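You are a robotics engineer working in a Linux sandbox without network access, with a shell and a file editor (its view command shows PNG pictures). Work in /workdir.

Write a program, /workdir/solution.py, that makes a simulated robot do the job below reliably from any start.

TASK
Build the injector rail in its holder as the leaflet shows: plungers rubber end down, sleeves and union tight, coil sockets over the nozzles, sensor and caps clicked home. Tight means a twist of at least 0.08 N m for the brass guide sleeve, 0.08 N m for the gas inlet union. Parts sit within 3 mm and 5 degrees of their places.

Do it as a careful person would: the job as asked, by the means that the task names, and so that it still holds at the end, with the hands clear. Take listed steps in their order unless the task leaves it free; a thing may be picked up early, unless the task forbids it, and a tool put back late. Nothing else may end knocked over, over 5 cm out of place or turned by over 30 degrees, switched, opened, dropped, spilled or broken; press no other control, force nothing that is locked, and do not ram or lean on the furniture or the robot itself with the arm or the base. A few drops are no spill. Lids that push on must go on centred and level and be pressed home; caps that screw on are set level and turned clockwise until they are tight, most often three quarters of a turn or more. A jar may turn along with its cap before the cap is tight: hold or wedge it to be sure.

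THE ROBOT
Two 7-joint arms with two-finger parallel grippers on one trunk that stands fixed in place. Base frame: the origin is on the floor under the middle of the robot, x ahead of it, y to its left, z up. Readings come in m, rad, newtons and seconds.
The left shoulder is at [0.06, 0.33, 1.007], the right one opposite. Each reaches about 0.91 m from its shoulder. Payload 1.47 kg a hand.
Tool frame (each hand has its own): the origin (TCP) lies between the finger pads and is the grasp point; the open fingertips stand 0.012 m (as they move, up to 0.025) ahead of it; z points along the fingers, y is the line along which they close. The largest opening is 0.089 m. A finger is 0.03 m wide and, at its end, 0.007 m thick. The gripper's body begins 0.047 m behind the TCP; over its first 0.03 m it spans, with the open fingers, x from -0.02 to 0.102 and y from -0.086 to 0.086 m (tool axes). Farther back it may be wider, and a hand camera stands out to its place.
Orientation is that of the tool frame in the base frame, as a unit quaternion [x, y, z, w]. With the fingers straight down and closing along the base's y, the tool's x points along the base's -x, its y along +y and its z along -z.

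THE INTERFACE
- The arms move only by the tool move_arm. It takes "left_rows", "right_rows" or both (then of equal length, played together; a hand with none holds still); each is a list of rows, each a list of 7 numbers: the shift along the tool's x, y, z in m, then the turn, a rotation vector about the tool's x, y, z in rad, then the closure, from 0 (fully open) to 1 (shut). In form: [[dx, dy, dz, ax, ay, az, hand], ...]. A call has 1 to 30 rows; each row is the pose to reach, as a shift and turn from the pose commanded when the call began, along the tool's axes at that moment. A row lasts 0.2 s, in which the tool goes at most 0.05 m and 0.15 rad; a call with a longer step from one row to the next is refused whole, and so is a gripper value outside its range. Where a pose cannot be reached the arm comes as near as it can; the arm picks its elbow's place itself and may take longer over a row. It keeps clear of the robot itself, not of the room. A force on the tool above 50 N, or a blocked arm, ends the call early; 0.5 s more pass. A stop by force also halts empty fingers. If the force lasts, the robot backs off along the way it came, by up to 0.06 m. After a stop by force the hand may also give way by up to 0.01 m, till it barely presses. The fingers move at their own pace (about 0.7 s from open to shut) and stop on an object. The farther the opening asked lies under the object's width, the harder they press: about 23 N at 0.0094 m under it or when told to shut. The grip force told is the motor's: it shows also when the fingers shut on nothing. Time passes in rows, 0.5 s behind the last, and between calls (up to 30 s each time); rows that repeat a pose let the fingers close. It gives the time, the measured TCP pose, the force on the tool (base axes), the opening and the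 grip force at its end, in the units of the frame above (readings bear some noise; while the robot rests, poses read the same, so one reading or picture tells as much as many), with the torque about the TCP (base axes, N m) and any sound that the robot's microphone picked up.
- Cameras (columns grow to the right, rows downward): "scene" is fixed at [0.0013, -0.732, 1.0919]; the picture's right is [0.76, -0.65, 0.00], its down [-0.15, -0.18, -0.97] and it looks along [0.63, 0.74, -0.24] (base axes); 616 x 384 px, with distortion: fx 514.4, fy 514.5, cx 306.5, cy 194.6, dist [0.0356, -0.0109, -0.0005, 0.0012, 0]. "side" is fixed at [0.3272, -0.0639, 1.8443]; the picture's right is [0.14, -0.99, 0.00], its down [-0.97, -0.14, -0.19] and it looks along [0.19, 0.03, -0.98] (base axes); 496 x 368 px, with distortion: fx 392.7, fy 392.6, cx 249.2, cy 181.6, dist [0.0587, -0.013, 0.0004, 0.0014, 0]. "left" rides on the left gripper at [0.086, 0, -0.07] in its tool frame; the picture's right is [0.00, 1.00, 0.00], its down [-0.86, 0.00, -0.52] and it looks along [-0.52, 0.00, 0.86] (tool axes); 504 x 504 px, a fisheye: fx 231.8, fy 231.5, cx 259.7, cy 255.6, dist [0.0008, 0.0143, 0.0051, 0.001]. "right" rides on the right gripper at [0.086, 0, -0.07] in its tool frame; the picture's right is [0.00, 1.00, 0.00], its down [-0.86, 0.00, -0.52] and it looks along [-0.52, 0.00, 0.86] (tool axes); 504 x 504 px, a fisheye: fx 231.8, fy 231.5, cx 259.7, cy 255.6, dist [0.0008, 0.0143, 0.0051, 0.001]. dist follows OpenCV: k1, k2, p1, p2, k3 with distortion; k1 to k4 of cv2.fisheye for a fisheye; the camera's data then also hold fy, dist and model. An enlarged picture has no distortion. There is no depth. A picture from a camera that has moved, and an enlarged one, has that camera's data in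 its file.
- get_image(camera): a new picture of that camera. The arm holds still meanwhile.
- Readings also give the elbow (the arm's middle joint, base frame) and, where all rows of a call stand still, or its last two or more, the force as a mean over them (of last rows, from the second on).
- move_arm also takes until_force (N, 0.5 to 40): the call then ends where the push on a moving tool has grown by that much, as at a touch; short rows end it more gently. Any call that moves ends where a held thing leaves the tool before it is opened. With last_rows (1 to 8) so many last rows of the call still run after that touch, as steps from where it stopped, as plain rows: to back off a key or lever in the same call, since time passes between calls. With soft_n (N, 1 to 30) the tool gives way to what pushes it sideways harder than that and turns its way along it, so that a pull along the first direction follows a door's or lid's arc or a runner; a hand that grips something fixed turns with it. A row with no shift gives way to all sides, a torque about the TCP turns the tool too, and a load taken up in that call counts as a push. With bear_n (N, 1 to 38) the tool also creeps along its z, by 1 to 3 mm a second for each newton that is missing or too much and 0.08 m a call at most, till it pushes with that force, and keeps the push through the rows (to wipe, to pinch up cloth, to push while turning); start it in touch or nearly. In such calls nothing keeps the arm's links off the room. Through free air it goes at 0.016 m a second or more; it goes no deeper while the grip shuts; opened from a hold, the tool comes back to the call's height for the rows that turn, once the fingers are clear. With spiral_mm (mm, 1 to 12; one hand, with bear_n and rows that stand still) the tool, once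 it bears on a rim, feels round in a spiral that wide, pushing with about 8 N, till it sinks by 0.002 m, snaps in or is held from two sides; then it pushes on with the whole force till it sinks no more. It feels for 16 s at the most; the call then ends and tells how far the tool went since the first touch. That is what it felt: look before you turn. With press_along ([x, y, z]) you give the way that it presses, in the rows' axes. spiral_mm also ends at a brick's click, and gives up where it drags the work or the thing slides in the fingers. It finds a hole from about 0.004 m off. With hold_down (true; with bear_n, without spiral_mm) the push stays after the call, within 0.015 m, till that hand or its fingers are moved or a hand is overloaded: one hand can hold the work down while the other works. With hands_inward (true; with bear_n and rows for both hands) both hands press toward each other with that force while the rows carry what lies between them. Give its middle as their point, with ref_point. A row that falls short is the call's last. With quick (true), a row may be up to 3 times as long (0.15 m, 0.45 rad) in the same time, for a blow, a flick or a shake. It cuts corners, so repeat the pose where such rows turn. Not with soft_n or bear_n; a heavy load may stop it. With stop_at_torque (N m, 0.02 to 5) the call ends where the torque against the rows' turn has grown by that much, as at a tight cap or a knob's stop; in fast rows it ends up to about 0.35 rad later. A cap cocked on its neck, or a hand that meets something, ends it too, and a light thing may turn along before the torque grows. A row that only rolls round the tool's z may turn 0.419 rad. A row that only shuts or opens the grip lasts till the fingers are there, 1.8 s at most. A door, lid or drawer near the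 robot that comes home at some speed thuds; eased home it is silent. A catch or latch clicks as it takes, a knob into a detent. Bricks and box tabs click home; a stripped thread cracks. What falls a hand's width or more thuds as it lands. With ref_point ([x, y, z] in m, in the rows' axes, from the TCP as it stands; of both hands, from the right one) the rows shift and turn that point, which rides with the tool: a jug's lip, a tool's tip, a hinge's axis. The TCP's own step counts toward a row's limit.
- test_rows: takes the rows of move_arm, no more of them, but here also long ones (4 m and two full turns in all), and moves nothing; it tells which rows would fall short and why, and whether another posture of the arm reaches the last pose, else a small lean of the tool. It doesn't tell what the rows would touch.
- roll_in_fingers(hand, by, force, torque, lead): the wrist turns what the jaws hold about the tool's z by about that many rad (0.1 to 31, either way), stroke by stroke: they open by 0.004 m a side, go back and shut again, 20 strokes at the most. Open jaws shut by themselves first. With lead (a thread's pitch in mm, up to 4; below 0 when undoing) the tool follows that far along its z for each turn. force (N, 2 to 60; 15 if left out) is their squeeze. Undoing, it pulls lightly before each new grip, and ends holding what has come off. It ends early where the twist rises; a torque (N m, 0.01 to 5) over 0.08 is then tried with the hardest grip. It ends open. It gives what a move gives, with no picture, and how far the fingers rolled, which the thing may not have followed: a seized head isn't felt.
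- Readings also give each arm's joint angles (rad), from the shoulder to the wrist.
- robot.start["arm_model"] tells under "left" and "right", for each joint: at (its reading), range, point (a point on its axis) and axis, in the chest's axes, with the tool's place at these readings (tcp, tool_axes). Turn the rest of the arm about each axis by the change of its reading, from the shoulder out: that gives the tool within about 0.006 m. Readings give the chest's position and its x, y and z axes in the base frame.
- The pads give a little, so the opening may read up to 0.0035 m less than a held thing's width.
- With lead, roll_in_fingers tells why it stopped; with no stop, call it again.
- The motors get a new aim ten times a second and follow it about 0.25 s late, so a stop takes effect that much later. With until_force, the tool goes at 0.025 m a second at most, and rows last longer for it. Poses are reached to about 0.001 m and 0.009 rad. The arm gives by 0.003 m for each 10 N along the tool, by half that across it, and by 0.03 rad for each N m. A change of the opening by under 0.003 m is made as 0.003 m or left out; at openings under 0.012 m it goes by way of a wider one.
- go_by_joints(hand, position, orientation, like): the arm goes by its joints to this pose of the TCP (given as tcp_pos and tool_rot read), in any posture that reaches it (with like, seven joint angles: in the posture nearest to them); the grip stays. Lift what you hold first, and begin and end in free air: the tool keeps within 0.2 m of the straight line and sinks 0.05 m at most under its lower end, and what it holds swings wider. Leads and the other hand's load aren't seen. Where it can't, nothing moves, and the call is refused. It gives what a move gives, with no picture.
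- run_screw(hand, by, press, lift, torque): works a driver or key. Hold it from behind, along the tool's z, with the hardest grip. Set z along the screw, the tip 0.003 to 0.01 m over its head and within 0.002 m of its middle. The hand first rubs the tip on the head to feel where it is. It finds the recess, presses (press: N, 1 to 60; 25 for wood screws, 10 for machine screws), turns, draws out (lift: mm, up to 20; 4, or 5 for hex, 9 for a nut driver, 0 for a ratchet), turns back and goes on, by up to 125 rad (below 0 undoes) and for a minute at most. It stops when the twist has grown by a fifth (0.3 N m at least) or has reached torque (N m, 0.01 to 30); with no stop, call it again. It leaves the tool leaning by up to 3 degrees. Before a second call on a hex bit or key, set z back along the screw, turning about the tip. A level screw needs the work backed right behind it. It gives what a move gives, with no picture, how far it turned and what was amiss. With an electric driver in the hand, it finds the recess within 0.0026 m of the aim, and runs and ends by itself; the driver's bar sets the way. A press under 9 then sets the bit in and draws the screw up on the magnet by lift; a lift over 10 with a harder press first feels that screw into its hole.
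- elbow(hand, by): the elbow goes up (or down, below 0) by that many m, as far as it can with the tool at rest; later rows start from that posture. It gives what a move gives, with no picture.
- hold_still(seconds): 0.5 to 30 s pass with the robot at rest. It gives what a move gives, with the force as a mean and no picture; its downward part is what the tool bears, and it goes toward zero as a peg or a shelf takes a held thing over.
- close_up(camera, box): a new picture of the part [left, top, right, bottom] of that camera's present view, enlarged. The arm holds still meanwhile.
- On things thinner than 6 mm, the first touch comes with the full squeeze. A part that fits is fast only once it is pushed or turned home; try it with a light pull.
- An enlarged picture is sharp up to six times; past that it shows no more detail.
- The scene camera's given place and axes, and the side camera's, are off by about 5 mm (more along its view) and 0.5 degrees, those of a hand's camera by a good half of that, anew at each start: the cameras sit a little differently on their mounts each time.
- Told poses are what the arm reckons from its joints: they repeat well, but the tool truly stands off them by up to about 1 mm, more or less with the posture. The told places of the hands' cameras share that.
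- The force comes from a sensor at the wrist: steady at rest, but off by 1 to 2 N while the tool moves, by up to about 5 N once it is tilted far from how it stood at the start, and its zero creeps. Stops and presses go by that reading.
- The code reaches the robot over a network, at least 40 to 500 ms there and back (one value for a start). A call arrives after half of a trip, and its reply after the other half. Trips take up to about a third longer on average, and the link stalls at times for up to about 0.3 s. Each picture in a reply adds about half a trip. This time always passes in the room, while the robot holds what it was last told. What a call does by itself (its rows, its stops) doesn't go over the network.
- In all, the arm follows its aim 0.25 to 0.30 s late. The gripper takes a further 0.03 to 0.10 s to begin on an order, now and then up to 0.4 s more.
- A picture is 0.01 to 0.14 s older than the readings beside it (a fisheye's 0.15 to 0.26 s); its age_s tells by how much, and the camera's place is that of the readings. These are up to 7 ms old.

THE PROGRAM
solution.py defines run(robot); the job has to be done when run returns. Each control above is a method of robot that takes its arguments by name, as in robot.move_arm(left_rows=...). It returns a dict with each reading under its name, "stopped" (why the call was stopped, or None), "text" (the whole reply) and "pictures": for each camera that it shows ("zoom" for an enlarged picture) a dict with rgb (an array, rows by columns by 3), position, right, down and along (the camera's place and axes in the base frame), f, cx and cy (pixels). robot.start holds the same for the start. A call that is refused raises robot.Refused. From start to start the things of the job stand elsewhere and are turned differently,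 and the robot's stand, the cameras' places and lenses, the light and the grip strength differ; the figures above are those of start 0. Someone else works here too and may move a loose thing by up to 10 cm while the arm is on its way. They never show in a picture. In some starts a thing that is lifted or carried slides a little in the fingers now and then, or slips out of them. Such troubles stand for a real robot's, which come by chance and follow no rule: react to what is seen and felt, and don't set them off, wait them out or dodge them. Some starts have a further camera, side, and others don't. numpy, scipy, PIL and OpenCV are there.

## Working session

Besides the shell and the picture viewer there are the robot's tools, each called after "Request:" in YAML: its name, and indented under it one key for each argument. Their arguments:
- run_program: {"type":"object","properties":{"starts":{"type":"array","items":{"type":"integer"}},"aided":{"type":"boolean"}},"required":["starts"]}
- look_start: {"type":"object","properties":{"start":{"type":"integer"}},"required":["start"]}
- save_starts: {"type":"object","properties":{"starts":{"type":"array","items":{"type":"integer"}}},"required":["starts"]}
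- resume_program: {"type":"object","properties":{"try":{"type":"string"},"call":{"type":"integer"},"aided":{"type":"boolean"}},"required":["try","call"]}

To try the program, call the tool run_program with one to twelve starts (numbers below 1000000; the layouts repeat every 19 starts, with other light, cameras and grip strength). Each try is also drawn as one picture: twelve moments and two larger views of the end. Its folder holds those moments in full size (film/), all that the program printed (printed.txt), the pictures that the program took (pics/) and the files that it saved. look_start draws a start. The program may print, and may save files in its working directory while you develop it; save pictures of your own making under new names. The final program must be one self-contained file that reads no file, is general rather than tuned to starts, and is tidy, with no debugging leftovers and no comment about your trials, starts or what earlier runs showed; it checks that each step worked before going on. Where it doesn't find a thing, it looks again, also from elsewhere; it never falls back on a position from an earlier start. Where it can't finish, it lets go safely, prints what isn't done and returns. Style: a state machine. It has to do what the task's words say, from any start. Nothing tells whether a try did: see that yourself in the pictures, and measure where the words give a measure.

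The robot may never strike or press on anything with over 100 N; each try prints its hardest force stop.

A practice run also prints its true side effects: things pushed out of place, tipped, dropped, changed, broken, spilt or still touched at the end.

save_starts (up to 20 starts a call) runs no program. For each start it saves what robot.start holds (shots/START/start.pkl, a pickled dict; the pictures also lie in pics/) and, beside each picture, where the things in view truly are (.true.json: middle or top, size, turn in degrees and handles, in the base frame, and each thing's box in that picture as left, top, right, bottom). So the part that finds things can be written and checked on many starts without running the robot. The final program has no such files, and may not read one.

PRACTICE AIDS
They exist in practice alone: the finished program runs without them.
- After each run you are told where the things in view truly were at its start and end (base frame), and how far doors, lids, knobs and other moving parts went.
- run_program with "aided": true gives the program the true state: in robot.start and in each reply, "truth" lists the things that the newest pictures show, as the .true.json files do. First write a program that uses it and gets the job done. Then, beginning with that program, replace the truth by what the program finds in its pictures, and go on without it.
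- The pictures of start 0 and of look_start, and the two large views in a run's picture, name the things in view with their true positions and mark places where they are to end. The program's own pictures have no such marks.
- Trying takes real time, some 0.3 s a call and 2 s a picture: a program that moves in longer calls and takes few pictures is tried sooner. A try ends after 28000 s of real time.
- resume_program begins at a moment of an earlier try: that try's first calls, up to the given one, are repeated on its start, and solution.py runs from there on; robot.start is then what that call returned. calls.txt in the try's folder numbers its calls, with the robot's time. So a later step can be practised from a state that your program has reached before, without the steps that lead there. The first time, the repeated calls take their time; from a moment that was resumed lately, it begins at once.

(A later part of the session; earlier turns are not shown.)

View /workdir/runs/003_start0/leaf.png

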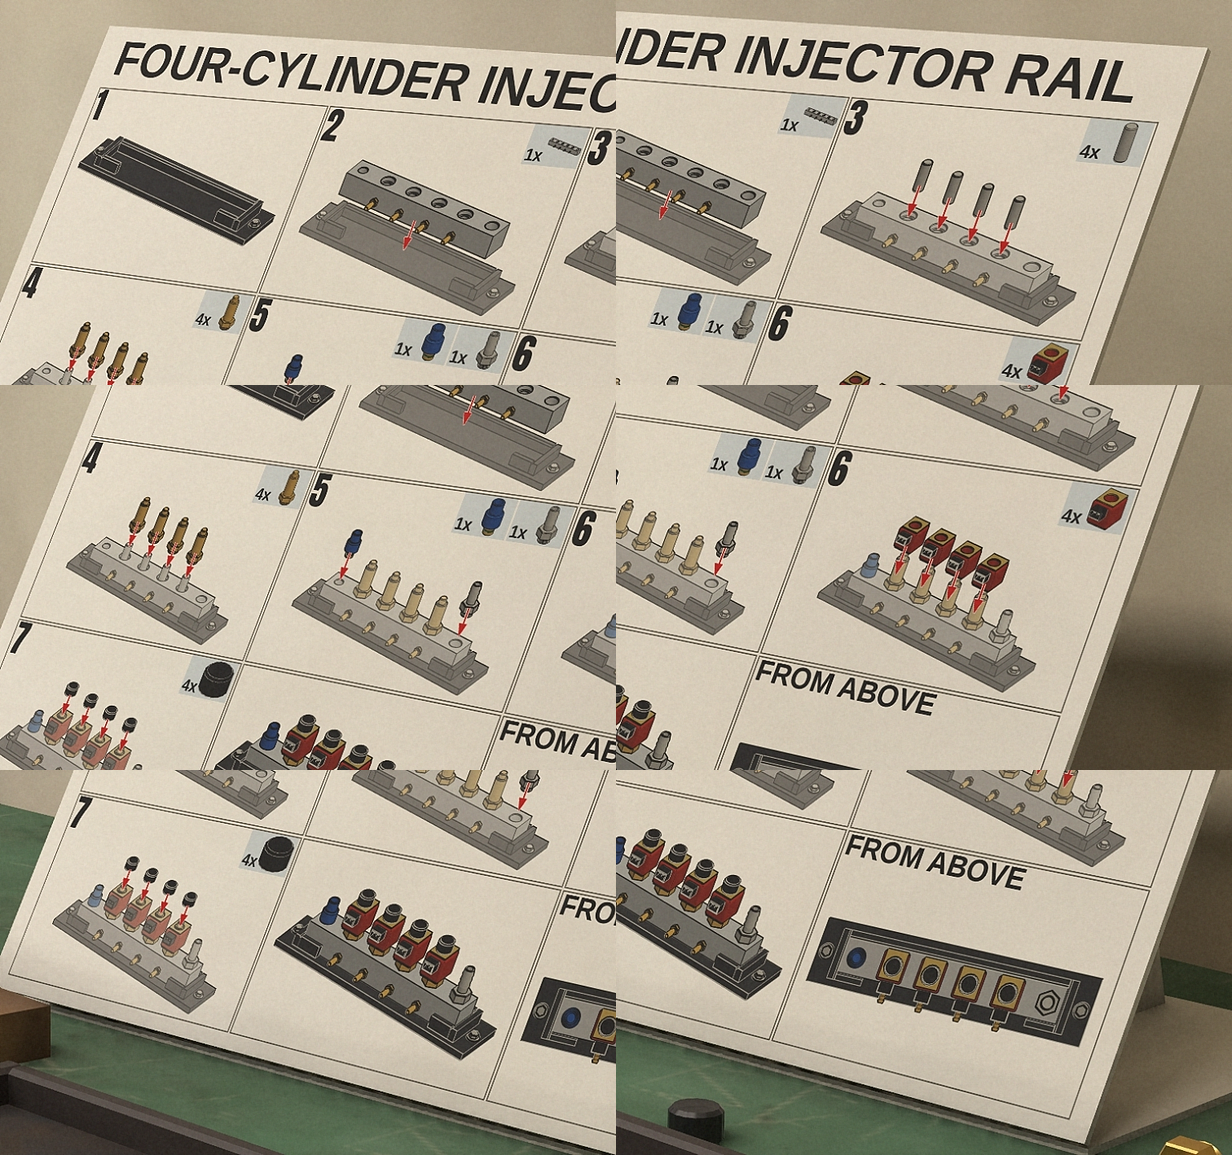

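View /workdir/runs/003_start0/misc.png

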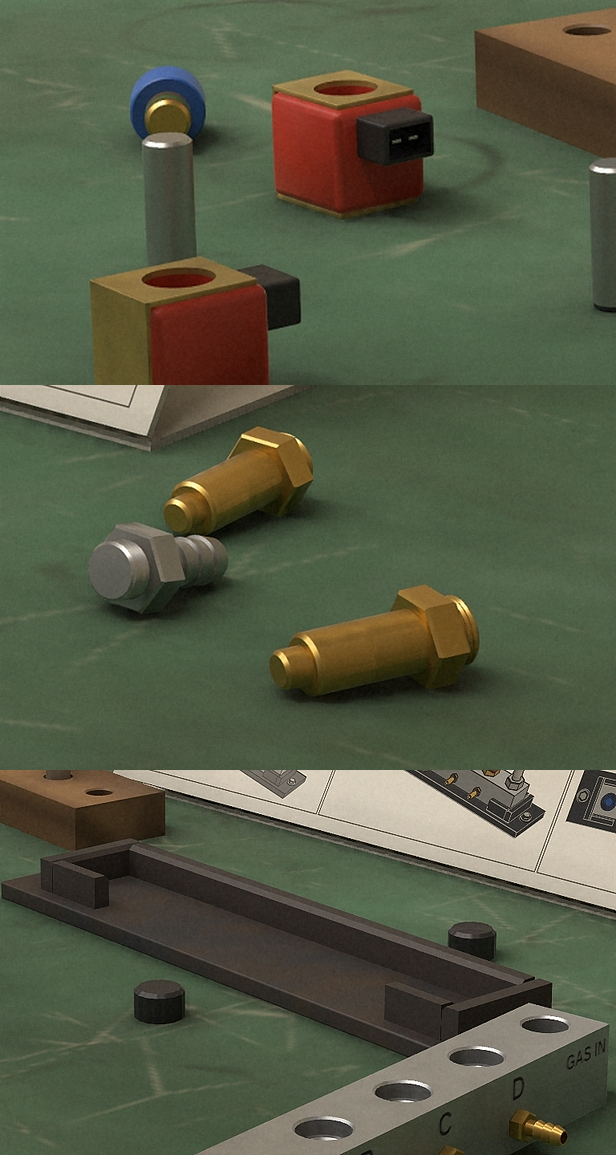

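```bash
cd /workdir; python3 -c "
import pickle,json,glob,collections
import numpy as np
from PIL import Image
R=collections.defaultdict(list)
for i in range(19):
    th={}
    for f in glob.glob(f'shots/{i}/pics/*.true.json'):
        for t in json.load(open(f))['things']:
            th[(t['name'],tuple(t['centre']))]=t
    for t in th.values(): R[t['name']].append(t['centre']+[t['tilt'],t['yaw']]+t['size'])
    print(i,len(th),[ (t['centre'],t['yaw']) for t in th.values() if 'rail' in t['name']])
for k,v in R.items():
    v=np.array(v); print(k,len(v),v.min(0),v.max(0),collections.Counter(v[:,3]),collections.Counter(v[:,2]))
ims=[np.array(Image.open(f'shots/{i}/pics/000_side.png').convert('RGB').resize((496,368))) for i in range(19)]
print([Image.open(f'shots/{i}/pics/000_side.png').size for i in range(19)])
print([Image.open(f'shots/{i}/pics/000_left.png').size for i in range(19)])
ims.append(ims[0]*0)
Image.fromarray(np.vstack([np.hstack(ims[i:i+3]) for i in (0,3,6)])).save('pics/side_a.png')
Image.fromarray(np.vstack([np.hstack(ims[i:i+3]) for i in (9,12,15)])).save('pics/side_b.png')
for i in range(19):
    s=pickle.load(open(f'shots/{i}/start.pkl','rb'))
    p=s['pictures']
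    print(i,p['scene']['position'],p['side']['position'],p['left']['f'],p['right']['f'],p['left']['cx'],p['left']['cy'])
"
```

```text
0 16 [([0.556, -0.151, 0.755], 10.0)]
1 16 [([0.483, 0.054, 0.755], -136.0)]
2 16 [([0.479, 0.059, 0.755], -87.0)]
3 16 [([0.531, -0.019, 0.755], -6.0)]
4 16 [([0.478, -0.075, 0.755], -46.0)]
5 16 [([0.478, 0.039, 0.755], -150.0)]
6 16 [([0.482, 0.237, 0.755], 84.0)]
7 16 [([0.519, 0.033, 0.755], 69.0)]
8 16 [([0.549, -0.178, 0.755], -89.0)]
9 16 [([0.482, 0.125, 0.755], 11.0)]
10 16 [([0.553, 0.008, 0.755], -89.0)]
11 16 [([0.531, 0.066, 0.755], 39.0)]
12 16 [([0.499, -0.006, 0.755], -57.0)]
13 16 [([0.484, 0.031, 0.755], 134.0)]
14 16 [([0.382, 0.153, 0.755], -34.0)]
15 16 [([0.415, 0.0, 0.755], 125.0)]
16 16 [([0.526, -0.059, 0.755], -138.0)]
17 16 [([0.484, 0.052, 0.755], 91.0)]
18 16 [([0.403, -0.028, 0.755], -99.0)]
injector rail 19 [ 3.82e-01 -1.78e-01  7.55e-01  0.00e+00 -1.50e+02  2.40e-01  5.30e-02
  3.00e-02] [5.56e-01 2.37e-01 7.55e-01 0.00e+00 1.34e+02 2.40e-01 5.30e-02 3.00e-02] Counter({np.float64(0.0): 19}) Counter({np.float64(0.755): 19})
injector plunger 76 [ 3.61e-01 -5.40e-02  7.46e-01  0.00e+00 -1.70e+02  1.20e-02  1.20e-02
  3.60e-02] [8.34e-01 5.24e-01 7.68e-01 9.00e+01 1.64e+02 1.20e-02 1.20e-02 3.60e-02] Counter({np.float64(0.0): 72, np.float64(90.0): 4}) Counter({np.float64(0.768): 44, np.float64(0.758): 26, np.float64(0.746): 4, np.float64(0.766): 2})
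injector coil 76 [ 3.12e-01 -4.18e-01  7.55e-01  0.00e+00 -1.71e+02  2.80e-02  4.20e-02
  3.10e-02] [8.82e-01 4.94e-01 7.55e-01 0.00e+00 1.80e+02 2.80e-02 4.20e-02 3.10e-02] Counter({np.float64(0.0): 76}) Counter({np.float64(0.755): 76})
brass guide sleeve 76 [ 3.85e-01 -4.60e-01  7.50e-01  9.60e+01 -1.77e+02  2.20e-02  2.50e-02
  5.20e-02] [8.54e-01 1.32e-01 7.50e-01 9.60e+01 1.80e+02 2.20e-02 2.50e-02 5.20e-02] Counter({np.float64(96.0): 76}) Counter({np.float64(0.75): 76})
coil retaining cap 57 [ 3.33e-01 -4.47e-01  7.46e-01  0.00e+00 -1.71e+02  2.00e-02  2.00e-02
  1.20e-02] [8.69e-01 5.37e-01 7.46e-01 0.00e+00 1.65e+02 2.00e-02 2.00e-02 1.20e-02] Counter({np.float64(0.0): 57}) Counter({np.float64(0.746): 57})
[(496, 368), (496, 368), (496, 368), (496, 368), (496, 368), (496, 368), (496, 368), (496, 368), (496, 368), (496, 368), (496, 368), (496, 368), (496, 368), (496, 368), (496, 368), (496, 368), (496, 368), (496, 368), (496, 368)]
[(504, 504), (504, 504), (504, 504), (504, 504), (504, 504), (504, 504), (504, 504), (504, 504), (504, 504), (504, 504), (504, 504), (504, 504), (504, 504), (504, 504), (504, 504), (504, 504), (504, 504), (504, 504), (504, 504)]
0 [ 0.0013 -0.732   1.0919] [ 0.3272 -0.0639  1.8443] 231.8 231.8 259.7 255.6
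1 [-0.0348 -0.7968  1.1503] [0.2968 0.1935 1.7957] 231.8 231.8 259.7 255.6
2 [0.0765 0.9494 1.1925] [0.2695 0.4275 1.8202] 231.8 231.8 259.7 255.6
3 [ 0.263  -0.8283  1.127 ] [0.3963 0.1598 1.8376] 231.8 231.8 259.7 255.6
4 [0.1281 0.7941 1.1485] [ 0.3657 -0.0661  1.8516] 231.8 231.8 259.7 255.6
5 [ 0.1098 -0.7674  1.1212] [0.3248 0.2654 1.8317] 231.8 231.8 259.7 255.6
6 [ 0.1168 -0.6902  1.2219] [0.5073 0.0259 1.8317] 231.8 231.8 259.7 255.6
7 [0.0809 0.7664 1.2861] [ 0.3335 -0.0743  1.8482] 231.8 231.8 259.7 255.6
8 [ 0.2361 -0.9044  1.0642] [0.3139 0.0587 1.7677] 231.8 231.8 259.7 255.6
9 [-0.086   0.7571  1.0651] [0.3056 0.2456 1.7972] 231.8 231.8 259.7 255.6
10 [-0.088   0.8242  1.1654] [0.1173 0.078  1.8434] 231.8 231.8 259.7 255.6
11 [ 0.1353 -0.6944  1.2271] [ 0.3674 -0.135   1.8237] 231.8 231.8 259.7 255.6
12 [0.2124 0.8982 1.3035] [ 0.4344 -0.0501  1.8748] 231.8 231.8 259.7 255.6
13 [0.1858 0.8079 1.2919] [0.3276 0.1148 1.8344] 231.8 231.8 259.7 255.6
14 [-0.0487  0.95    1.0796] [-0.0494  0.0551  2.1301] 231.8 231.8 259.7 255.6
15 [ 0.0499 -0.82    1.1313] [ 0.2655 -0.0873  1.858 ] 231.8 231.8 259.7 255.6
16 [0.2696 0.824  1.1925] [0.3557 0.2218 1.812 ] 231.8 231.8 259.7 255.6
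17 [0.1219 0.8348 1.2948] [ 0.2841 -0.1952  1.8498] 231.8 231.8 259.7 255.6
18 [0.1375 0.9001 1.0707] [ 0.5939 -0.1463  1.865 ] 231.8 231.8 259.7 255.6
```

View /workdir/pics/side_a.png

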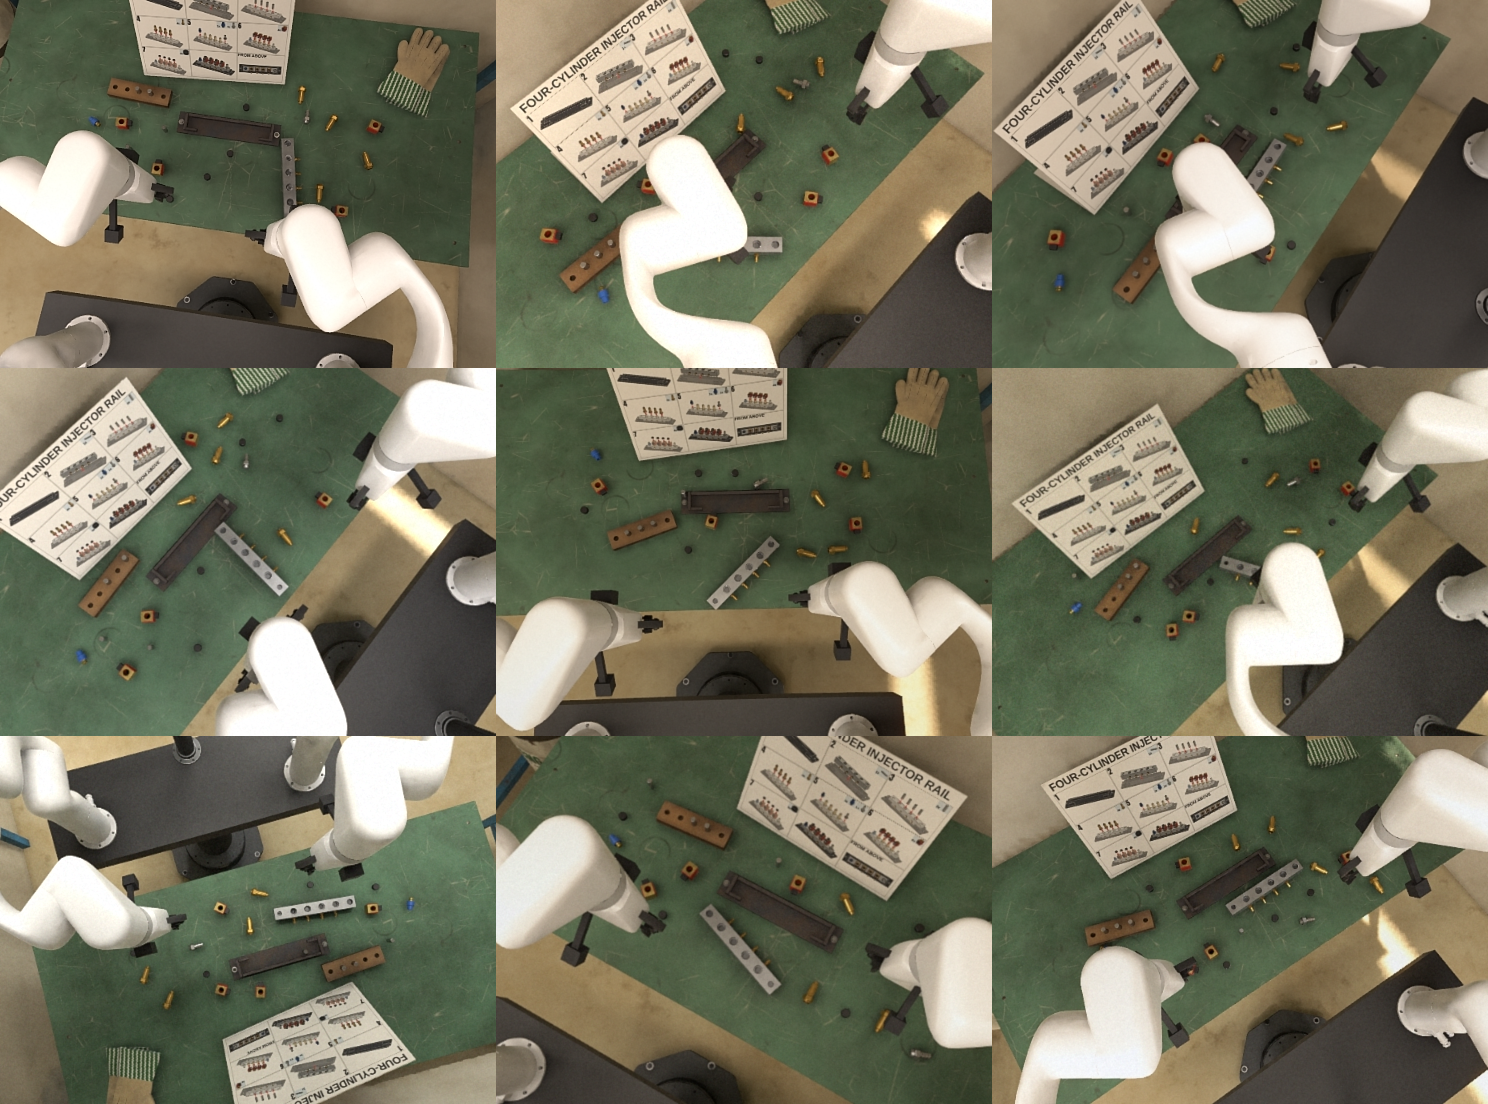

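View /workdir/pics/side_b.png

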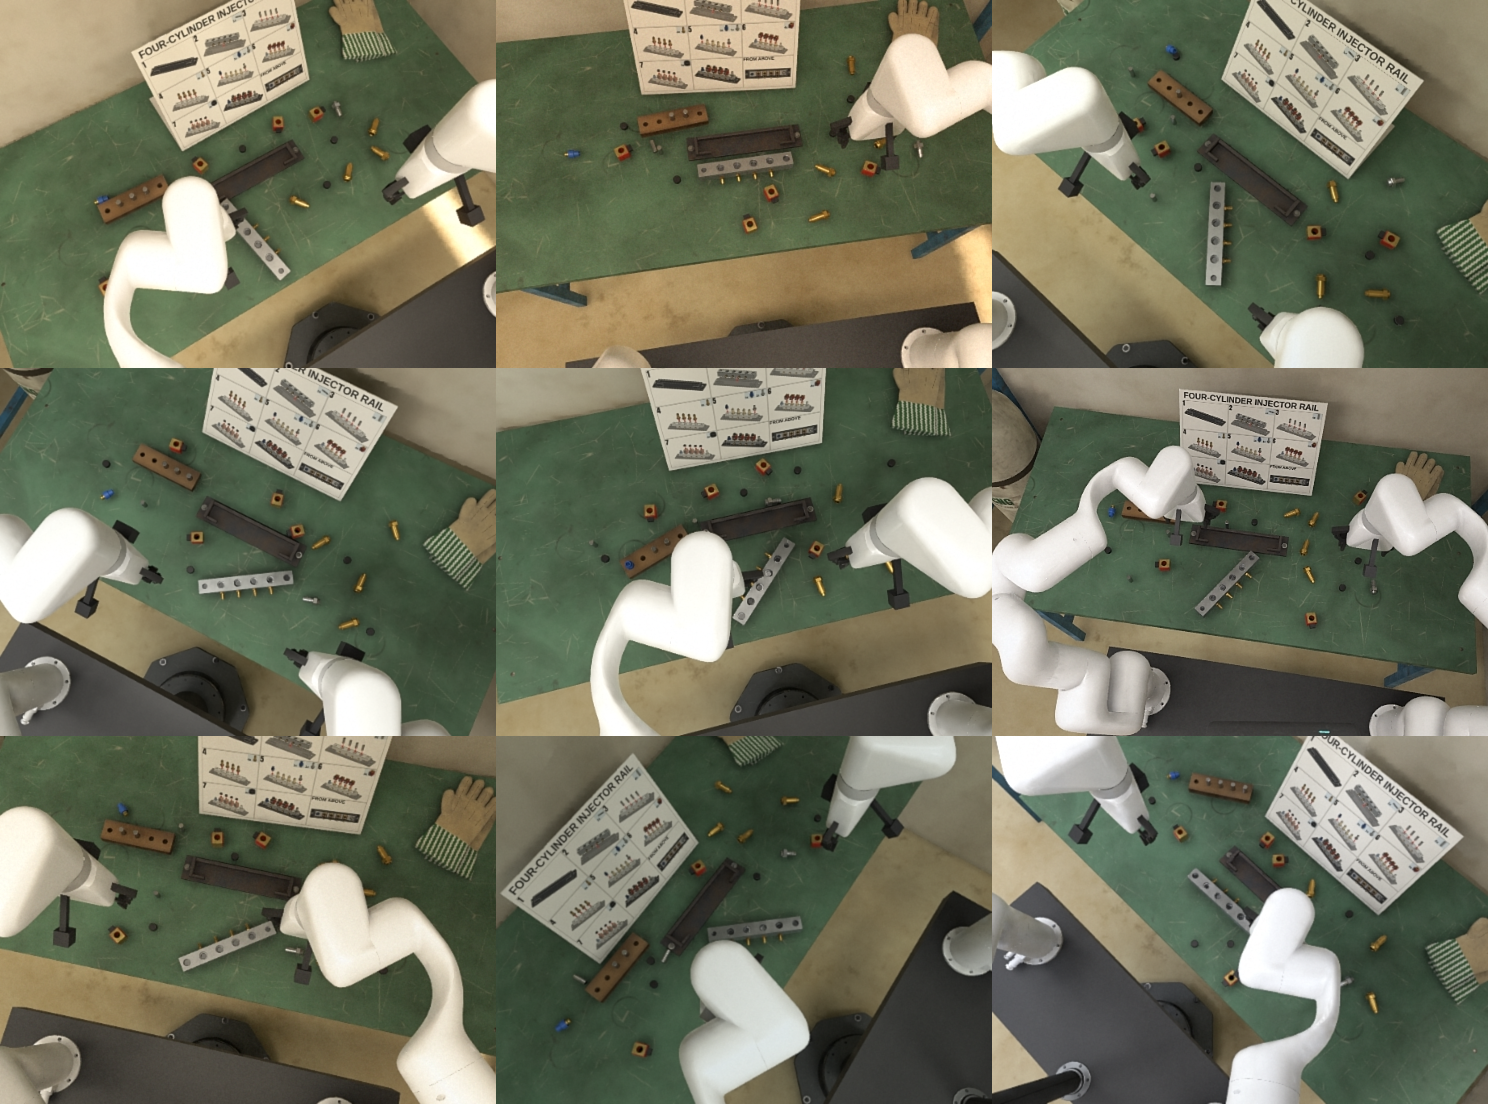

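```bash
cd /workdir; python3 -c "
import pickle,json,glob,collections
import numpy as np
for i in range(19):
    th={}
    for f in glob.glob(f'shots/{i}/pics/*.true.json'):
        for t in json.load(open(f))['things']:
            th[(t['name'],tuple(t['centre']))]=t
    print(i,[ (t['centre'],t['tilt'],t['yaw']) for t in th.values() if 'plung' in t['name'] and t['centre'][2] in (0.746,0.766)], 'far',[(t['name'][-6:],t['centre'][:2]) for t in th.values() if t['centre'][0]>0.8 or t['centre'][0]<0.38])
s=pickle.load(open('shots/0/start.pkl','rb'))
"
cat > solution.py <<'E'
import numpy as np, cv2
from PIL import Image
def run(robot):
    ims=[]
    s=robot.start['pictures']['side']
    def pr(p):
        d=np.array(p)-s['position']; z=d@s['along']
        return s['cx']+s['f']*(d@s['right'])/z, s['cy']+s['f']*(d@s['down'])/z
    for p in [(0.62,0.3,0.74),(0.62,0.0,0.74),(0.62,-0.3,0.74)]:
        u,v=pr(p)
        r=robot.close_up(camera='side',box=[int(max(u-100,0)),int(max(v-75,0)),int(min(u+100,495)),int(min(v+75,367))])
        ims.append(r['pictures']['zoom']['rgb'])
    Image.fromarray(np.hstack([i[:368,:496] for i in ims])).save('misc.png')
E
```

```text
0 [] far [('sleeve', [0.815, -0.146])]
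1 [] far [('ng cap', [0.869, -0.32])]
2 [] far [('r coil', [0.367, 0.192]), ('ng cap', [0.333, 0.138])]
3 [] far [('r coil', [0.882, -0.166]), ('sleeve', [0.843, -0.271])]
4 [([0.704, 0.09, 0.766], 0, 13.0)] far []
5 [] far [('lunger', [0.834, 0.419])]
6 [([0.589, 0.175, 0.766], 0, -51.0)] far []
7 [] far []
8 [] far []
9 [([0.647, 0.221, 0.746], 90, -9.0)] far []
10 [([0.656, 0.236, 0.746], 90, 103.0)] far [('sleeve', [0.822, -0.327])]
11 [] far [('ng cap', [0.823, 0.475])]
12 [] far [('sleeve', [0.808, -0.285])]
13 [] far []
14 [] far [('lunger', [0.361, 0.447]), ('r coil', [0.312, -0.091])]
15 [] far []
16 [([0.82, 0.286, 0.746], 90, -85.0), ([0.682, 0.118, 0.746], 90, -170.0)] far [('lunger', [0.82, 0.286]), ('sleeve', [0.854, -0.376])]
17 [] far [('r coil', [0.338, -0.106]), ('ng cap', [0.341, 0.029])]
18 [] far []
```

Request:
look_start:
  start: 13

```text
time: 0.0
left_tcp_pos: [0.4418, 0.1381, 1.045]
left_tool_rot: [0.0, 1.0, 0.0, 0.0]
left_wrist_force: [0.0, 0.0, 0.0]
left_wrist_torque: [0.0, 0.0, 0.0]
left_width: 0.0887
left_finger_force: 0.1
left_joint angles: [0.798, -0.185, -0.304, 2.005, -0.058, 1.314, -2.628]
left_elbow: [0.0679, 0.3441, 1.304]
right_tcp_pos: [0.4401, -0.1428, 1.0622]
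right_tool_rot: [0.001, 1.0, 0.0, 0.0]
right_wrist_force: [0.0, 0.0, 0.0]
right_wrist_torque: [0.0, 0.0, 0.0]
right_width: 0.0887
right_finger_force: 0.1
right_joint angles: [1.457, -0.311, -0.86, 1.962, -0.237, 1.391, -2.477]
right_elbow: [0.0931, -0.391, 1.296]
chest position: [0.0001, -0.0001, 1.0069]
chest axes: [[1.0, -0.0002, 0.0], [0.0002, 1.0, 0.0], [0.0, 0.0, 1.0]]
pictures: runs/004_start13/pics/000_scene.png, runs/004_start13/pics/000_right.png, runs/004_start13/pics/000_left.png, runs/004_start13/pics/000_side.png
```

Request:
run_program:
  starts: [1,4,6,12,13,16]

```text
start 1: the program ran to its end; ended at 1 s after 3 calls; force stops 0; side effects: none; picture: runs/005_start1/film.png
truly, at the start (base frame, m): injector rail middle [0.483, 0.054, 0.755], turned -136.0 degrees; injector plunger middle [0.679, 0.3, 0.768], turned -93.0 degrees; injector coil middle [0.79, 0.309, 0.755], turned -52.0 degrees; injector plunger middle [0.678, 0.264, 0.768], turned -93.0 degrees; injector coil middle [0.73, 0.082, 0.755], turned 126.0 degrees; injector plunger middle [0.676, 0.228, 0.768], turned -93.0 degrees; injector coil middle [0.476, -0.284, 0.755], turned 75.0 degrees; injector plunger middle [0.62, 0.141, 0.758], turned 66.0 degrees; injector coil middle [0.425, -0.17, 0.755], turned -55.0 degrees; brass guide sleeve middle [0.655, -0.46, 0.75], turned 140.0 degrees; coil retaining cap middle [0.764, 0.219, 0.746], turned -11.0 degrees; brass guide sleeve middle [0.69, -0.196, 0.75], turned -50.0 degrees; coil retaining cap middle [0.524, -0.087, 0.746], turned 85.0 degrees; brass guide sleeve middle [0.672, -0.338, 0.75], turned 4.0 degrees; coil retaining cap middle [0.869, -0.32, 0.746], turned -122.0 degrees; brass guide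 sleeve middle [0.723, -0.071, 0.75], turned -28.0 degrees
truly, at the end (base frame, m): injector rail middle [0.483, 0.054, 0.755], turned -136.0 degrees; injector plunger middle [0.679, 0.3, 0.768], turned -93.0 degrees; injector coil middle [0.79, 0.309, 0.755], turned -52.0 degrees; injector plunger middle [0.678, 0.264, 0.768], turned -93.0 degrees; injector coil middle [0.73, 0.082, 0.755], turned 126.0 degrees; injector plunger middle [0.676, 0.228, 0.768], turned -93.0 degrees; injector coil middle [0.476, -0.284, 0.755], turned 75.0 degrees; injector plunger middle [0.62, 0.141, 0.758], turned 66.0 degrees; injector coil middle [0.425, -0.17, 0.755], turned -55.0 degrees; brass guide sleeve middle [0.655, -0.46, 0.75], turned 140.0 degrees; coil retaining cap middle [0.764, 0.219, 0.746], turned -11.0 degrees; brass guide sleeve middle [0.69, -0.196, 0.75], turned -50.0 degrees; coil retaining cap middle [0.524, -0.087, 0.746], turned 85.0 degrees; brass guide sleeve middle [0.672, -0.338, 0.75], turned 4.0 degrees; coil retaining cap middle [0.869, -0.32, 0.746], turned -122.0 degrees; brass guide sleeve middle [0.723, -0.071, 0.75], turned -28.0 degrees

start 4: the program ran to its end; ended at 1 s after 3 calls; force stops 0; side effects: none; picture: runs/005_start4/film.png
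truly, at the start (base frame, m): injector rail middle [0.478, -0.075, 0.755], turned -46.0 degrees; injector plunger middle [0.597, 0.237, 0.768], turned -71.0 degrees; injector coil middle [0.726, 0.317, 0.755], turned -56.0 degrees; injector plunger middle [0.609, 0.203, 0.768], turned -71.0 degrees; injector coil middle [0.631, 0.014, 0.755], turned 73.0 degrees; injector plunger middle [0.621, 0.169, 0.768], turned -71.0 degrees; injector coil middle [0.767, -0.346, 0.755], turned 152.0 degrees; injector plunger middle [0.704, 0.09, 0.766], turned 13.0 degrees; injector coil middle [0.604, -0.375, 0.755], turned -88.0 degrees; brass guide sleeve middle [0.686, -0.28, 0.75], turned -145.0 degrees; coil retaining cap middle [0.669, 0.363, 0.746], turned -73.0 degrees; brass guide sleeve middle [0.766, -0.414, 0.75], turned 1.0 degrees; coil retaining cap middle [0.552, 0.081, 0.746], turned -1.0 degrees; brass guide sleeve middle [0.534, -0.24, 0.75], turned -106.0 degrees; coil retaining cap middle [0.766, -0.051, 0.746], turned 153.0 degrees; brass guide sleeve middle [0.544, -0.324, 0.75], turned -84.0 degrees
truly, at the end (base frame, m): injector rail middle [0.478, -0.075, 0.755], turned -46.0 degrees; injector plunger middle [0.597, 0.237, 0.768], turned -71.0 degrees; injector coil middle [0.726, 0.317, 0.755], turned -56.0 degrees; injector plunger middle [0.609, 0.203, 0.768], turned -71.0 degrees; injector coil middle [0.631, 0.014, 0.755], turned 73.0 degrees; injector plunger middle [0.621, 0.169, 0.768], turned -71.0 degrees; injector coil middle [0.767, -0.346, 0.755], turned 152.0 degrees; injector plunger middle [0.704, 0.09, 0.766], turned 13.0 degrees; injector coil middle [0.604, -0.375, 0.755], turned -88.0 degrees; brass guide sleeve middle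 [0.686, -0.28, 0.75], turned -145.0 degrees; coil retaining cap middle [0.669, 0.363, 0.746], turned -73.0 degrees; brass guide sleeve middle [0.766, -0.414, 0.75], turned 1.0 degrees; coil retaining cap middle [0.552, 0.081, 0.746], turned -1.0 degrees; brass guide sleeve middle [0.534, -0.24, 0.75], turned -106.0 degrees; coil retaining cap middle [0.766, -0.051, 0.746], turned 153.0 degrees; brass guide sleeve middle [0.544, -0.324, 0.75], turned -84.0 degrees

start 6: the program ran to its end; ended at 0 s after 3 calls; force stops 0; side effects: none; picture: runs/005_start6/film.png
truly, at the start (base frame, m): injector rail middle [0.482, 0.237, 0.755], turned 84.0 degrees; injector plunger middle [0.626, 0.427, 0.758], turned 77.0 degrees; injector coil middle [0.523, 0.408, 0.755], turned 168.0 degrees; injector plunger middle [0.662, 0.303, 0.768], turned -87.0 degrees; injector coil middle [0.661, 0.019, 0.755], turned -109.0 degrees; injector plunger middle [0.664, 0.267, 0.768], turned -87.0 degrees; injector coil middle [0.633, -0.087, 0.755], turned 148.0 degrees; injector plunger middle [0.589, 0.175, 0.766], turned -51.0 degrees; injector coil middle [0.401, -0.025, 0.755], turned 141.0 degrees; brass guide sleeve middle [0.527, -0.297, 0.75], turned 150.0 degrees; coil retaining cap middle [0.461, 0.437, 0.746], turned 157.0 degrees; brass guide sleeve middle [0.617, -0.25, 0.75], turned 144.0 degrees; coil retaining cap middle [0.402, 0.25, 0.746], turned 46.0 degrees; brass guide sleeve middle [0.472, 0.039, 0.75], turned 170.0 degrees; coil retaining cap middle [0.575, -0.125, 0.746], turned -58.0 degrees; brass guide sleeve middle [0.385, 0.095, 0.75], turned 62.0 degrees
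truly, at the end (base frame, m): injector rail middle [0.482, 0.237, 0.755], turned 84.0 degrees; injector plunger middle [0.626, 0.427, 0.758], turned 77.0 degrees; injector coil middle [0.523, 0.408, 0.755], turned 168.0 degrees; injector plunger middle [0.662, 0.303, 0.768], turned -87.0 degrees; injector coil middle [0.661, 0.019, 0.755], turned -109.0 degrees; injector plunger middle [0.664, 0.267, 0.768], turned -87.0 degrees; injector coil middle [0.633, -0.087, 0.755], turned 148.0 degrees; injector plunger middle [0.589, 0.175, 0.766], turned -51.0 degrees; injector coil middle [0.401, -0.025, 0.755], turned 141.0 degrees; brass guide sleeve middle [0.527, -0.297, 0.75], turned 150.0 degrees; coil retaining cap middle [0.461, 0.437, 0.746], turned 157.0 degrees; brass guide sleeve middle [0.617, -0.25, 0.75], turned 144.0 degrees; coil retaining cap middle [0.402, 0.25, 0.746], turned 46.0 degrees; brass guide sleeve middle [0.472, 0.039, 0.75], turned 170.0 degrees; coil retaining cap middle [0.575, -0.125, 0.746], turned -58.0 degrees; brass guide sleeve middle [0.385, 0.095, 0.75], turned 62.0 degrees

start 12: the program ran to its end; ended at 1 s after 3 calls; force stops 0; side effects: none; picture: runs/005_start12/film.png
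truly, at the start (base frame, m): injector rail middle [0.499, -0.006, 0.755], turned -57.0 degrees; injector plunger middle [0.569, 0.334, 0.758], turned -32.0 degrees; injector coil middle [0.751, 0.328, 0.755], turned 8.0 degrees; injector plunger middle [0.685, 0.33, 0.768], turned -90.0 degrees; injector coil middle [0.55, 0.171, 0.755], turned -152.0 degrees; injector plunger middle [0.685, 0.294, 0.768], turned -90.0 degrees; injector coil middle [0.745, 0.027, 0.755], turned 104.0 degrees; injector plunger middle [0.685, 0.258, 0.768], turned -90.0 degrees; injector coil middle [0.684, -0.054, 0.755], turned -139.0 degrees; brass guide sleeve middle [0.808, -0.285, 0.75], turned -138.0 degrees; coil retaining cap middle [0.621, 0.482, 0.746], turned -17.0 degrees; brass guide sleeve middle [0.689, -0.127, 0.75], turned 148.0 degrees; coil retaining cap middle [0.471, 0.144, 0.746], turned -44.0 degrees; brass guide sleeve middle [0.642, -0.263, 0.75], turned 0.0 degrees; coil retaining cap middle [0.542, -0.338, 0.746], turned -122.0 degrees; brass guide sleeve middle [0.533, -0.281, 0.75], turned 135.0 degrees
truly, at the end (base frame, m): injector rail middle [0.499, -0.006, 0.755], turned -57.0 degrees; injector plunger middle [0.569, 0.334, 0.758], turned -32.0 degrees; injector coil middle [0.751, 0.328, 0.755], turned 8.0 degrees; injector plunger middle [0.685, 0.33, 0.768], turned -90.0 degrees; injector coil middle [0.55, 0.171, 0.755], turned -152.0 degrees; injector plunger middle [0.685, 0.294, 0.768], turned -90.0 degrees; injector coil middle [0.745, 0.027, 0.755], turned 104.0 degrees; injector plunger middle [0.685, 0.258, 0.768], turned -90.0 degrees; injector coil middle [0.684, -0.054, 0.755], turned -139.0 degrees; brass guide sleeve middle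 [0.808, -0.285, 0.75], turned -138.0 degrees; coil retaining cap middle [0.621, 0.482, 0.746], turned -17.0 degrees; brass guide sleeve middle [0.689, -0.127, 0.75], turned 148.0 degrees; coil retaining cap middle [0.471, 0.144, 0.746], turned -44.0 degrees; brass guide sleeve middle [0.642, -0.263, 0.75], turned 0.0 degrees; coil retaining cap middle [0.542, -0.338, 0.746], turned -122.0 degrees; brass guide sleeve middle [0.533, -0.281, 0.75], turned 135.0 degrees

start 13: the program ran to its end; ended at 1 s after 3 calls; force stops 0; side effects: none; picture: runs/005_start13/film.png
truly, at the start (base frame, m): injector rail middle [0.484, 0.031, 0.755], turned 134.0 degrees; injector plunger middle [0.668, 0.422, 0.758], turned -104.0 degrees; injector coil middle [0.713, 0.268, 0.755], turned -98.0 degrees; injector plunger middle [0.614, 0.273, 0.768], turned -71.0 degrees; injector coil middle [0.737, 0.107, 0.755], turned -167.0 degrees; injector plunger middle [0.626, 0.239, 0.768], turned -71.0 degrees; injector coil middle [0.521, -0.12, 0.755], turned -134.0 degrees; injector plunger middle [0.665, 0.16, 0.758], turned 5.0 degrees; injector coil middle [0.769, -0.05, 0.755], turned -59.0 degrees; brass guide sleeve middle [0.433, -0.11, 0.75], turned -172.0 degrees; coil retaining cap middle [0.627, 0.403, 0.746], turned 97.0 degrees; brass guide sleeve middle [0.66, -0.223, 0.75], turned -26.0 degrees; coil retaining cap middle [0.72, 0.019, 0.746], turned 90.0 degrees; brass guide sleeve middle [0.445, -0.294, 0.75], turned -166.0 degrees; coil retaining cap middle [0.71, -0.384, 0.746], turned 43.0 degrees; brass guide sleeve middle [0.498, -0.199, 0.75], turned 134.0 degrees
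truly, at the end (base frame, m): injector rail middle [0.484, 0.031, 0.755], turned 134.0 degrees; injector plunger middle [0.668, 0.422, 0.758], turned -104.0 degrees; injector coil middle [0.713, 0.268, 0.755], turned -98.0 degrees; injector plunger middle [0.614, 0.273, 0.768], turned -71.0 degrees; injector coil middle [0.737, 0.107, 0.755], turned -167.0 degrees; injector plunger middle [0.626, 0.239, 0.768], turned -71.0 degrees; injector coil middle [0.521, -0.12, 0.755], turned -134.0 degrees; injector plunger middle [0.665, 0.16, 0.758], turned 5.0 degrees; injector coil middle [0.769, -0.05, 0.755], turned -59.0 degrees; brass guide sleeve middle [0.433, -0.11, 0.75], turned -172.0 degrees; coil retaining cap middle [0.627, 0.403, 0.746], turned 97.0 degrees; brass guide sleeve middle [0.66, -0.223, 0.75], turned -26.0 degrees; coil retaining cap middle [0.72, 0.019, 0.746], turned 90.0 degrees; brass guide sleeve middle [0.445, -0.294, 0.75], turned -166.0 degrees; coil retaining cap middle [0.71, -0.384, 0.746], turned 43.0 degrees; brass guide sleeve middle [0.498, -0.199, 0.75], turned 134.0 degrees

start 16: the program ran to its end; ended at 1 s after 3 calls; force stops 0; side effects: none; picture: runs/005_start16/film.png
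truly, at the start (base frame, m): injector rail middle [0.526, -0.059, 0.755], turned -138.0 degrees; injector plunger middle [0.82, 0.286, 0.746], turned -85.0 degrees; injector coil middle [0.58, 0.327, 0.755], turned -69.0 degrees; injector plunger middle [0.761, 0.209, 0.768], turned -91.0 degrees; injector coil middle [0.537, 0.129, 0.755], turned 127.0 degrees; injector plunger middle [0.76, 0.173, 0.768], turned -91.0 degrees; injector coil middle [0.76, -0.119, 0.755], turned 161.0 degrees; injector plunger middle [0.682, 0.118, 0.746], turned -170.0 degrees; injector coil middle [0.533, -0.382, 0.755], turned -54.0 degrees; brass guide sleeve middle [0.854, -0.376, 0.75], turned -175.0 degrees; coil retaining cap middle [0.661, 0.192, 0.746], turned -3.0 degrees; brass guide sleeve middle [0.791, -0.249, 0.75], turned 73.0 degrees; coil retaining cap middle [0.705, 0.15, 0.746], turned -82.0 degrees; brass guide sleeve middle [0.711, -0.283, 0.75], turned -101.0 degrees; coil retaining cap middle [0.576, -0.447, 0.746], turned 51.0 degrees; brass guide sleeve middle [0.672, -0.45, 0.75], turned -139.0 degrees
truly, at the end (base frame, m): injector rail middle [0.526, -0.059, 0.755], turned -138.0 degrees; injector plunger middle [0.82, 0.286, 0.746], turned -85.0 degrees; injector coil middle [0.58, 0.327, 0.755], turned -69.0 degrees; injector plunger middle [0.761, 0.209, 0.768], turned -91.0 degrees; injector coil middle [0.537, 0.129, 0.755], turned 127.0 degrees; injector plunger middle [0.76, 0.173, 0.768], turned -91.0 degrees; injector coil middle [0.76, -0.119, 0.755], turned 161.0 degrees; injector plunger middle [0.682, 0.118, 0.746], turned -170.0 degrees; injector coil middle [0.533, -0.382, 0.755], turned -54.0 degrees; brass guide sleeve middle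 [0.854, -0.376, 0.75], turned -175.0 degrees; coil retaining cap middle [0.661, 0.192, 0.746], turned -3.0 degrees; brass guide sleeve middle [0.791, -0.249, 0.75], turned 73.0 degrees; coil retaining cap middle [0.705, 0.15, 0.746], turned -82.0 degrees; brass guide sleeve middle [0.711, -0.283, 0.75], turned -101.0 degrees; coil retaining cap middle [0.576, -0.447, 0.746], turned 51.0 degrees; brass guide sleeve middle [0.672, -0.45, 0.75], turned -139.0 degrees
```

```bash
cd /workdir; python3 -c "
import numpy as np
from PIL import Image
Image.fromarray(np.vstack([np.array(Image.open(f'runs/005_start{i}/misc.png')) for i in (4,6,12,13,16)])).save('pics/t.png')"
```

```text
(no output)
```

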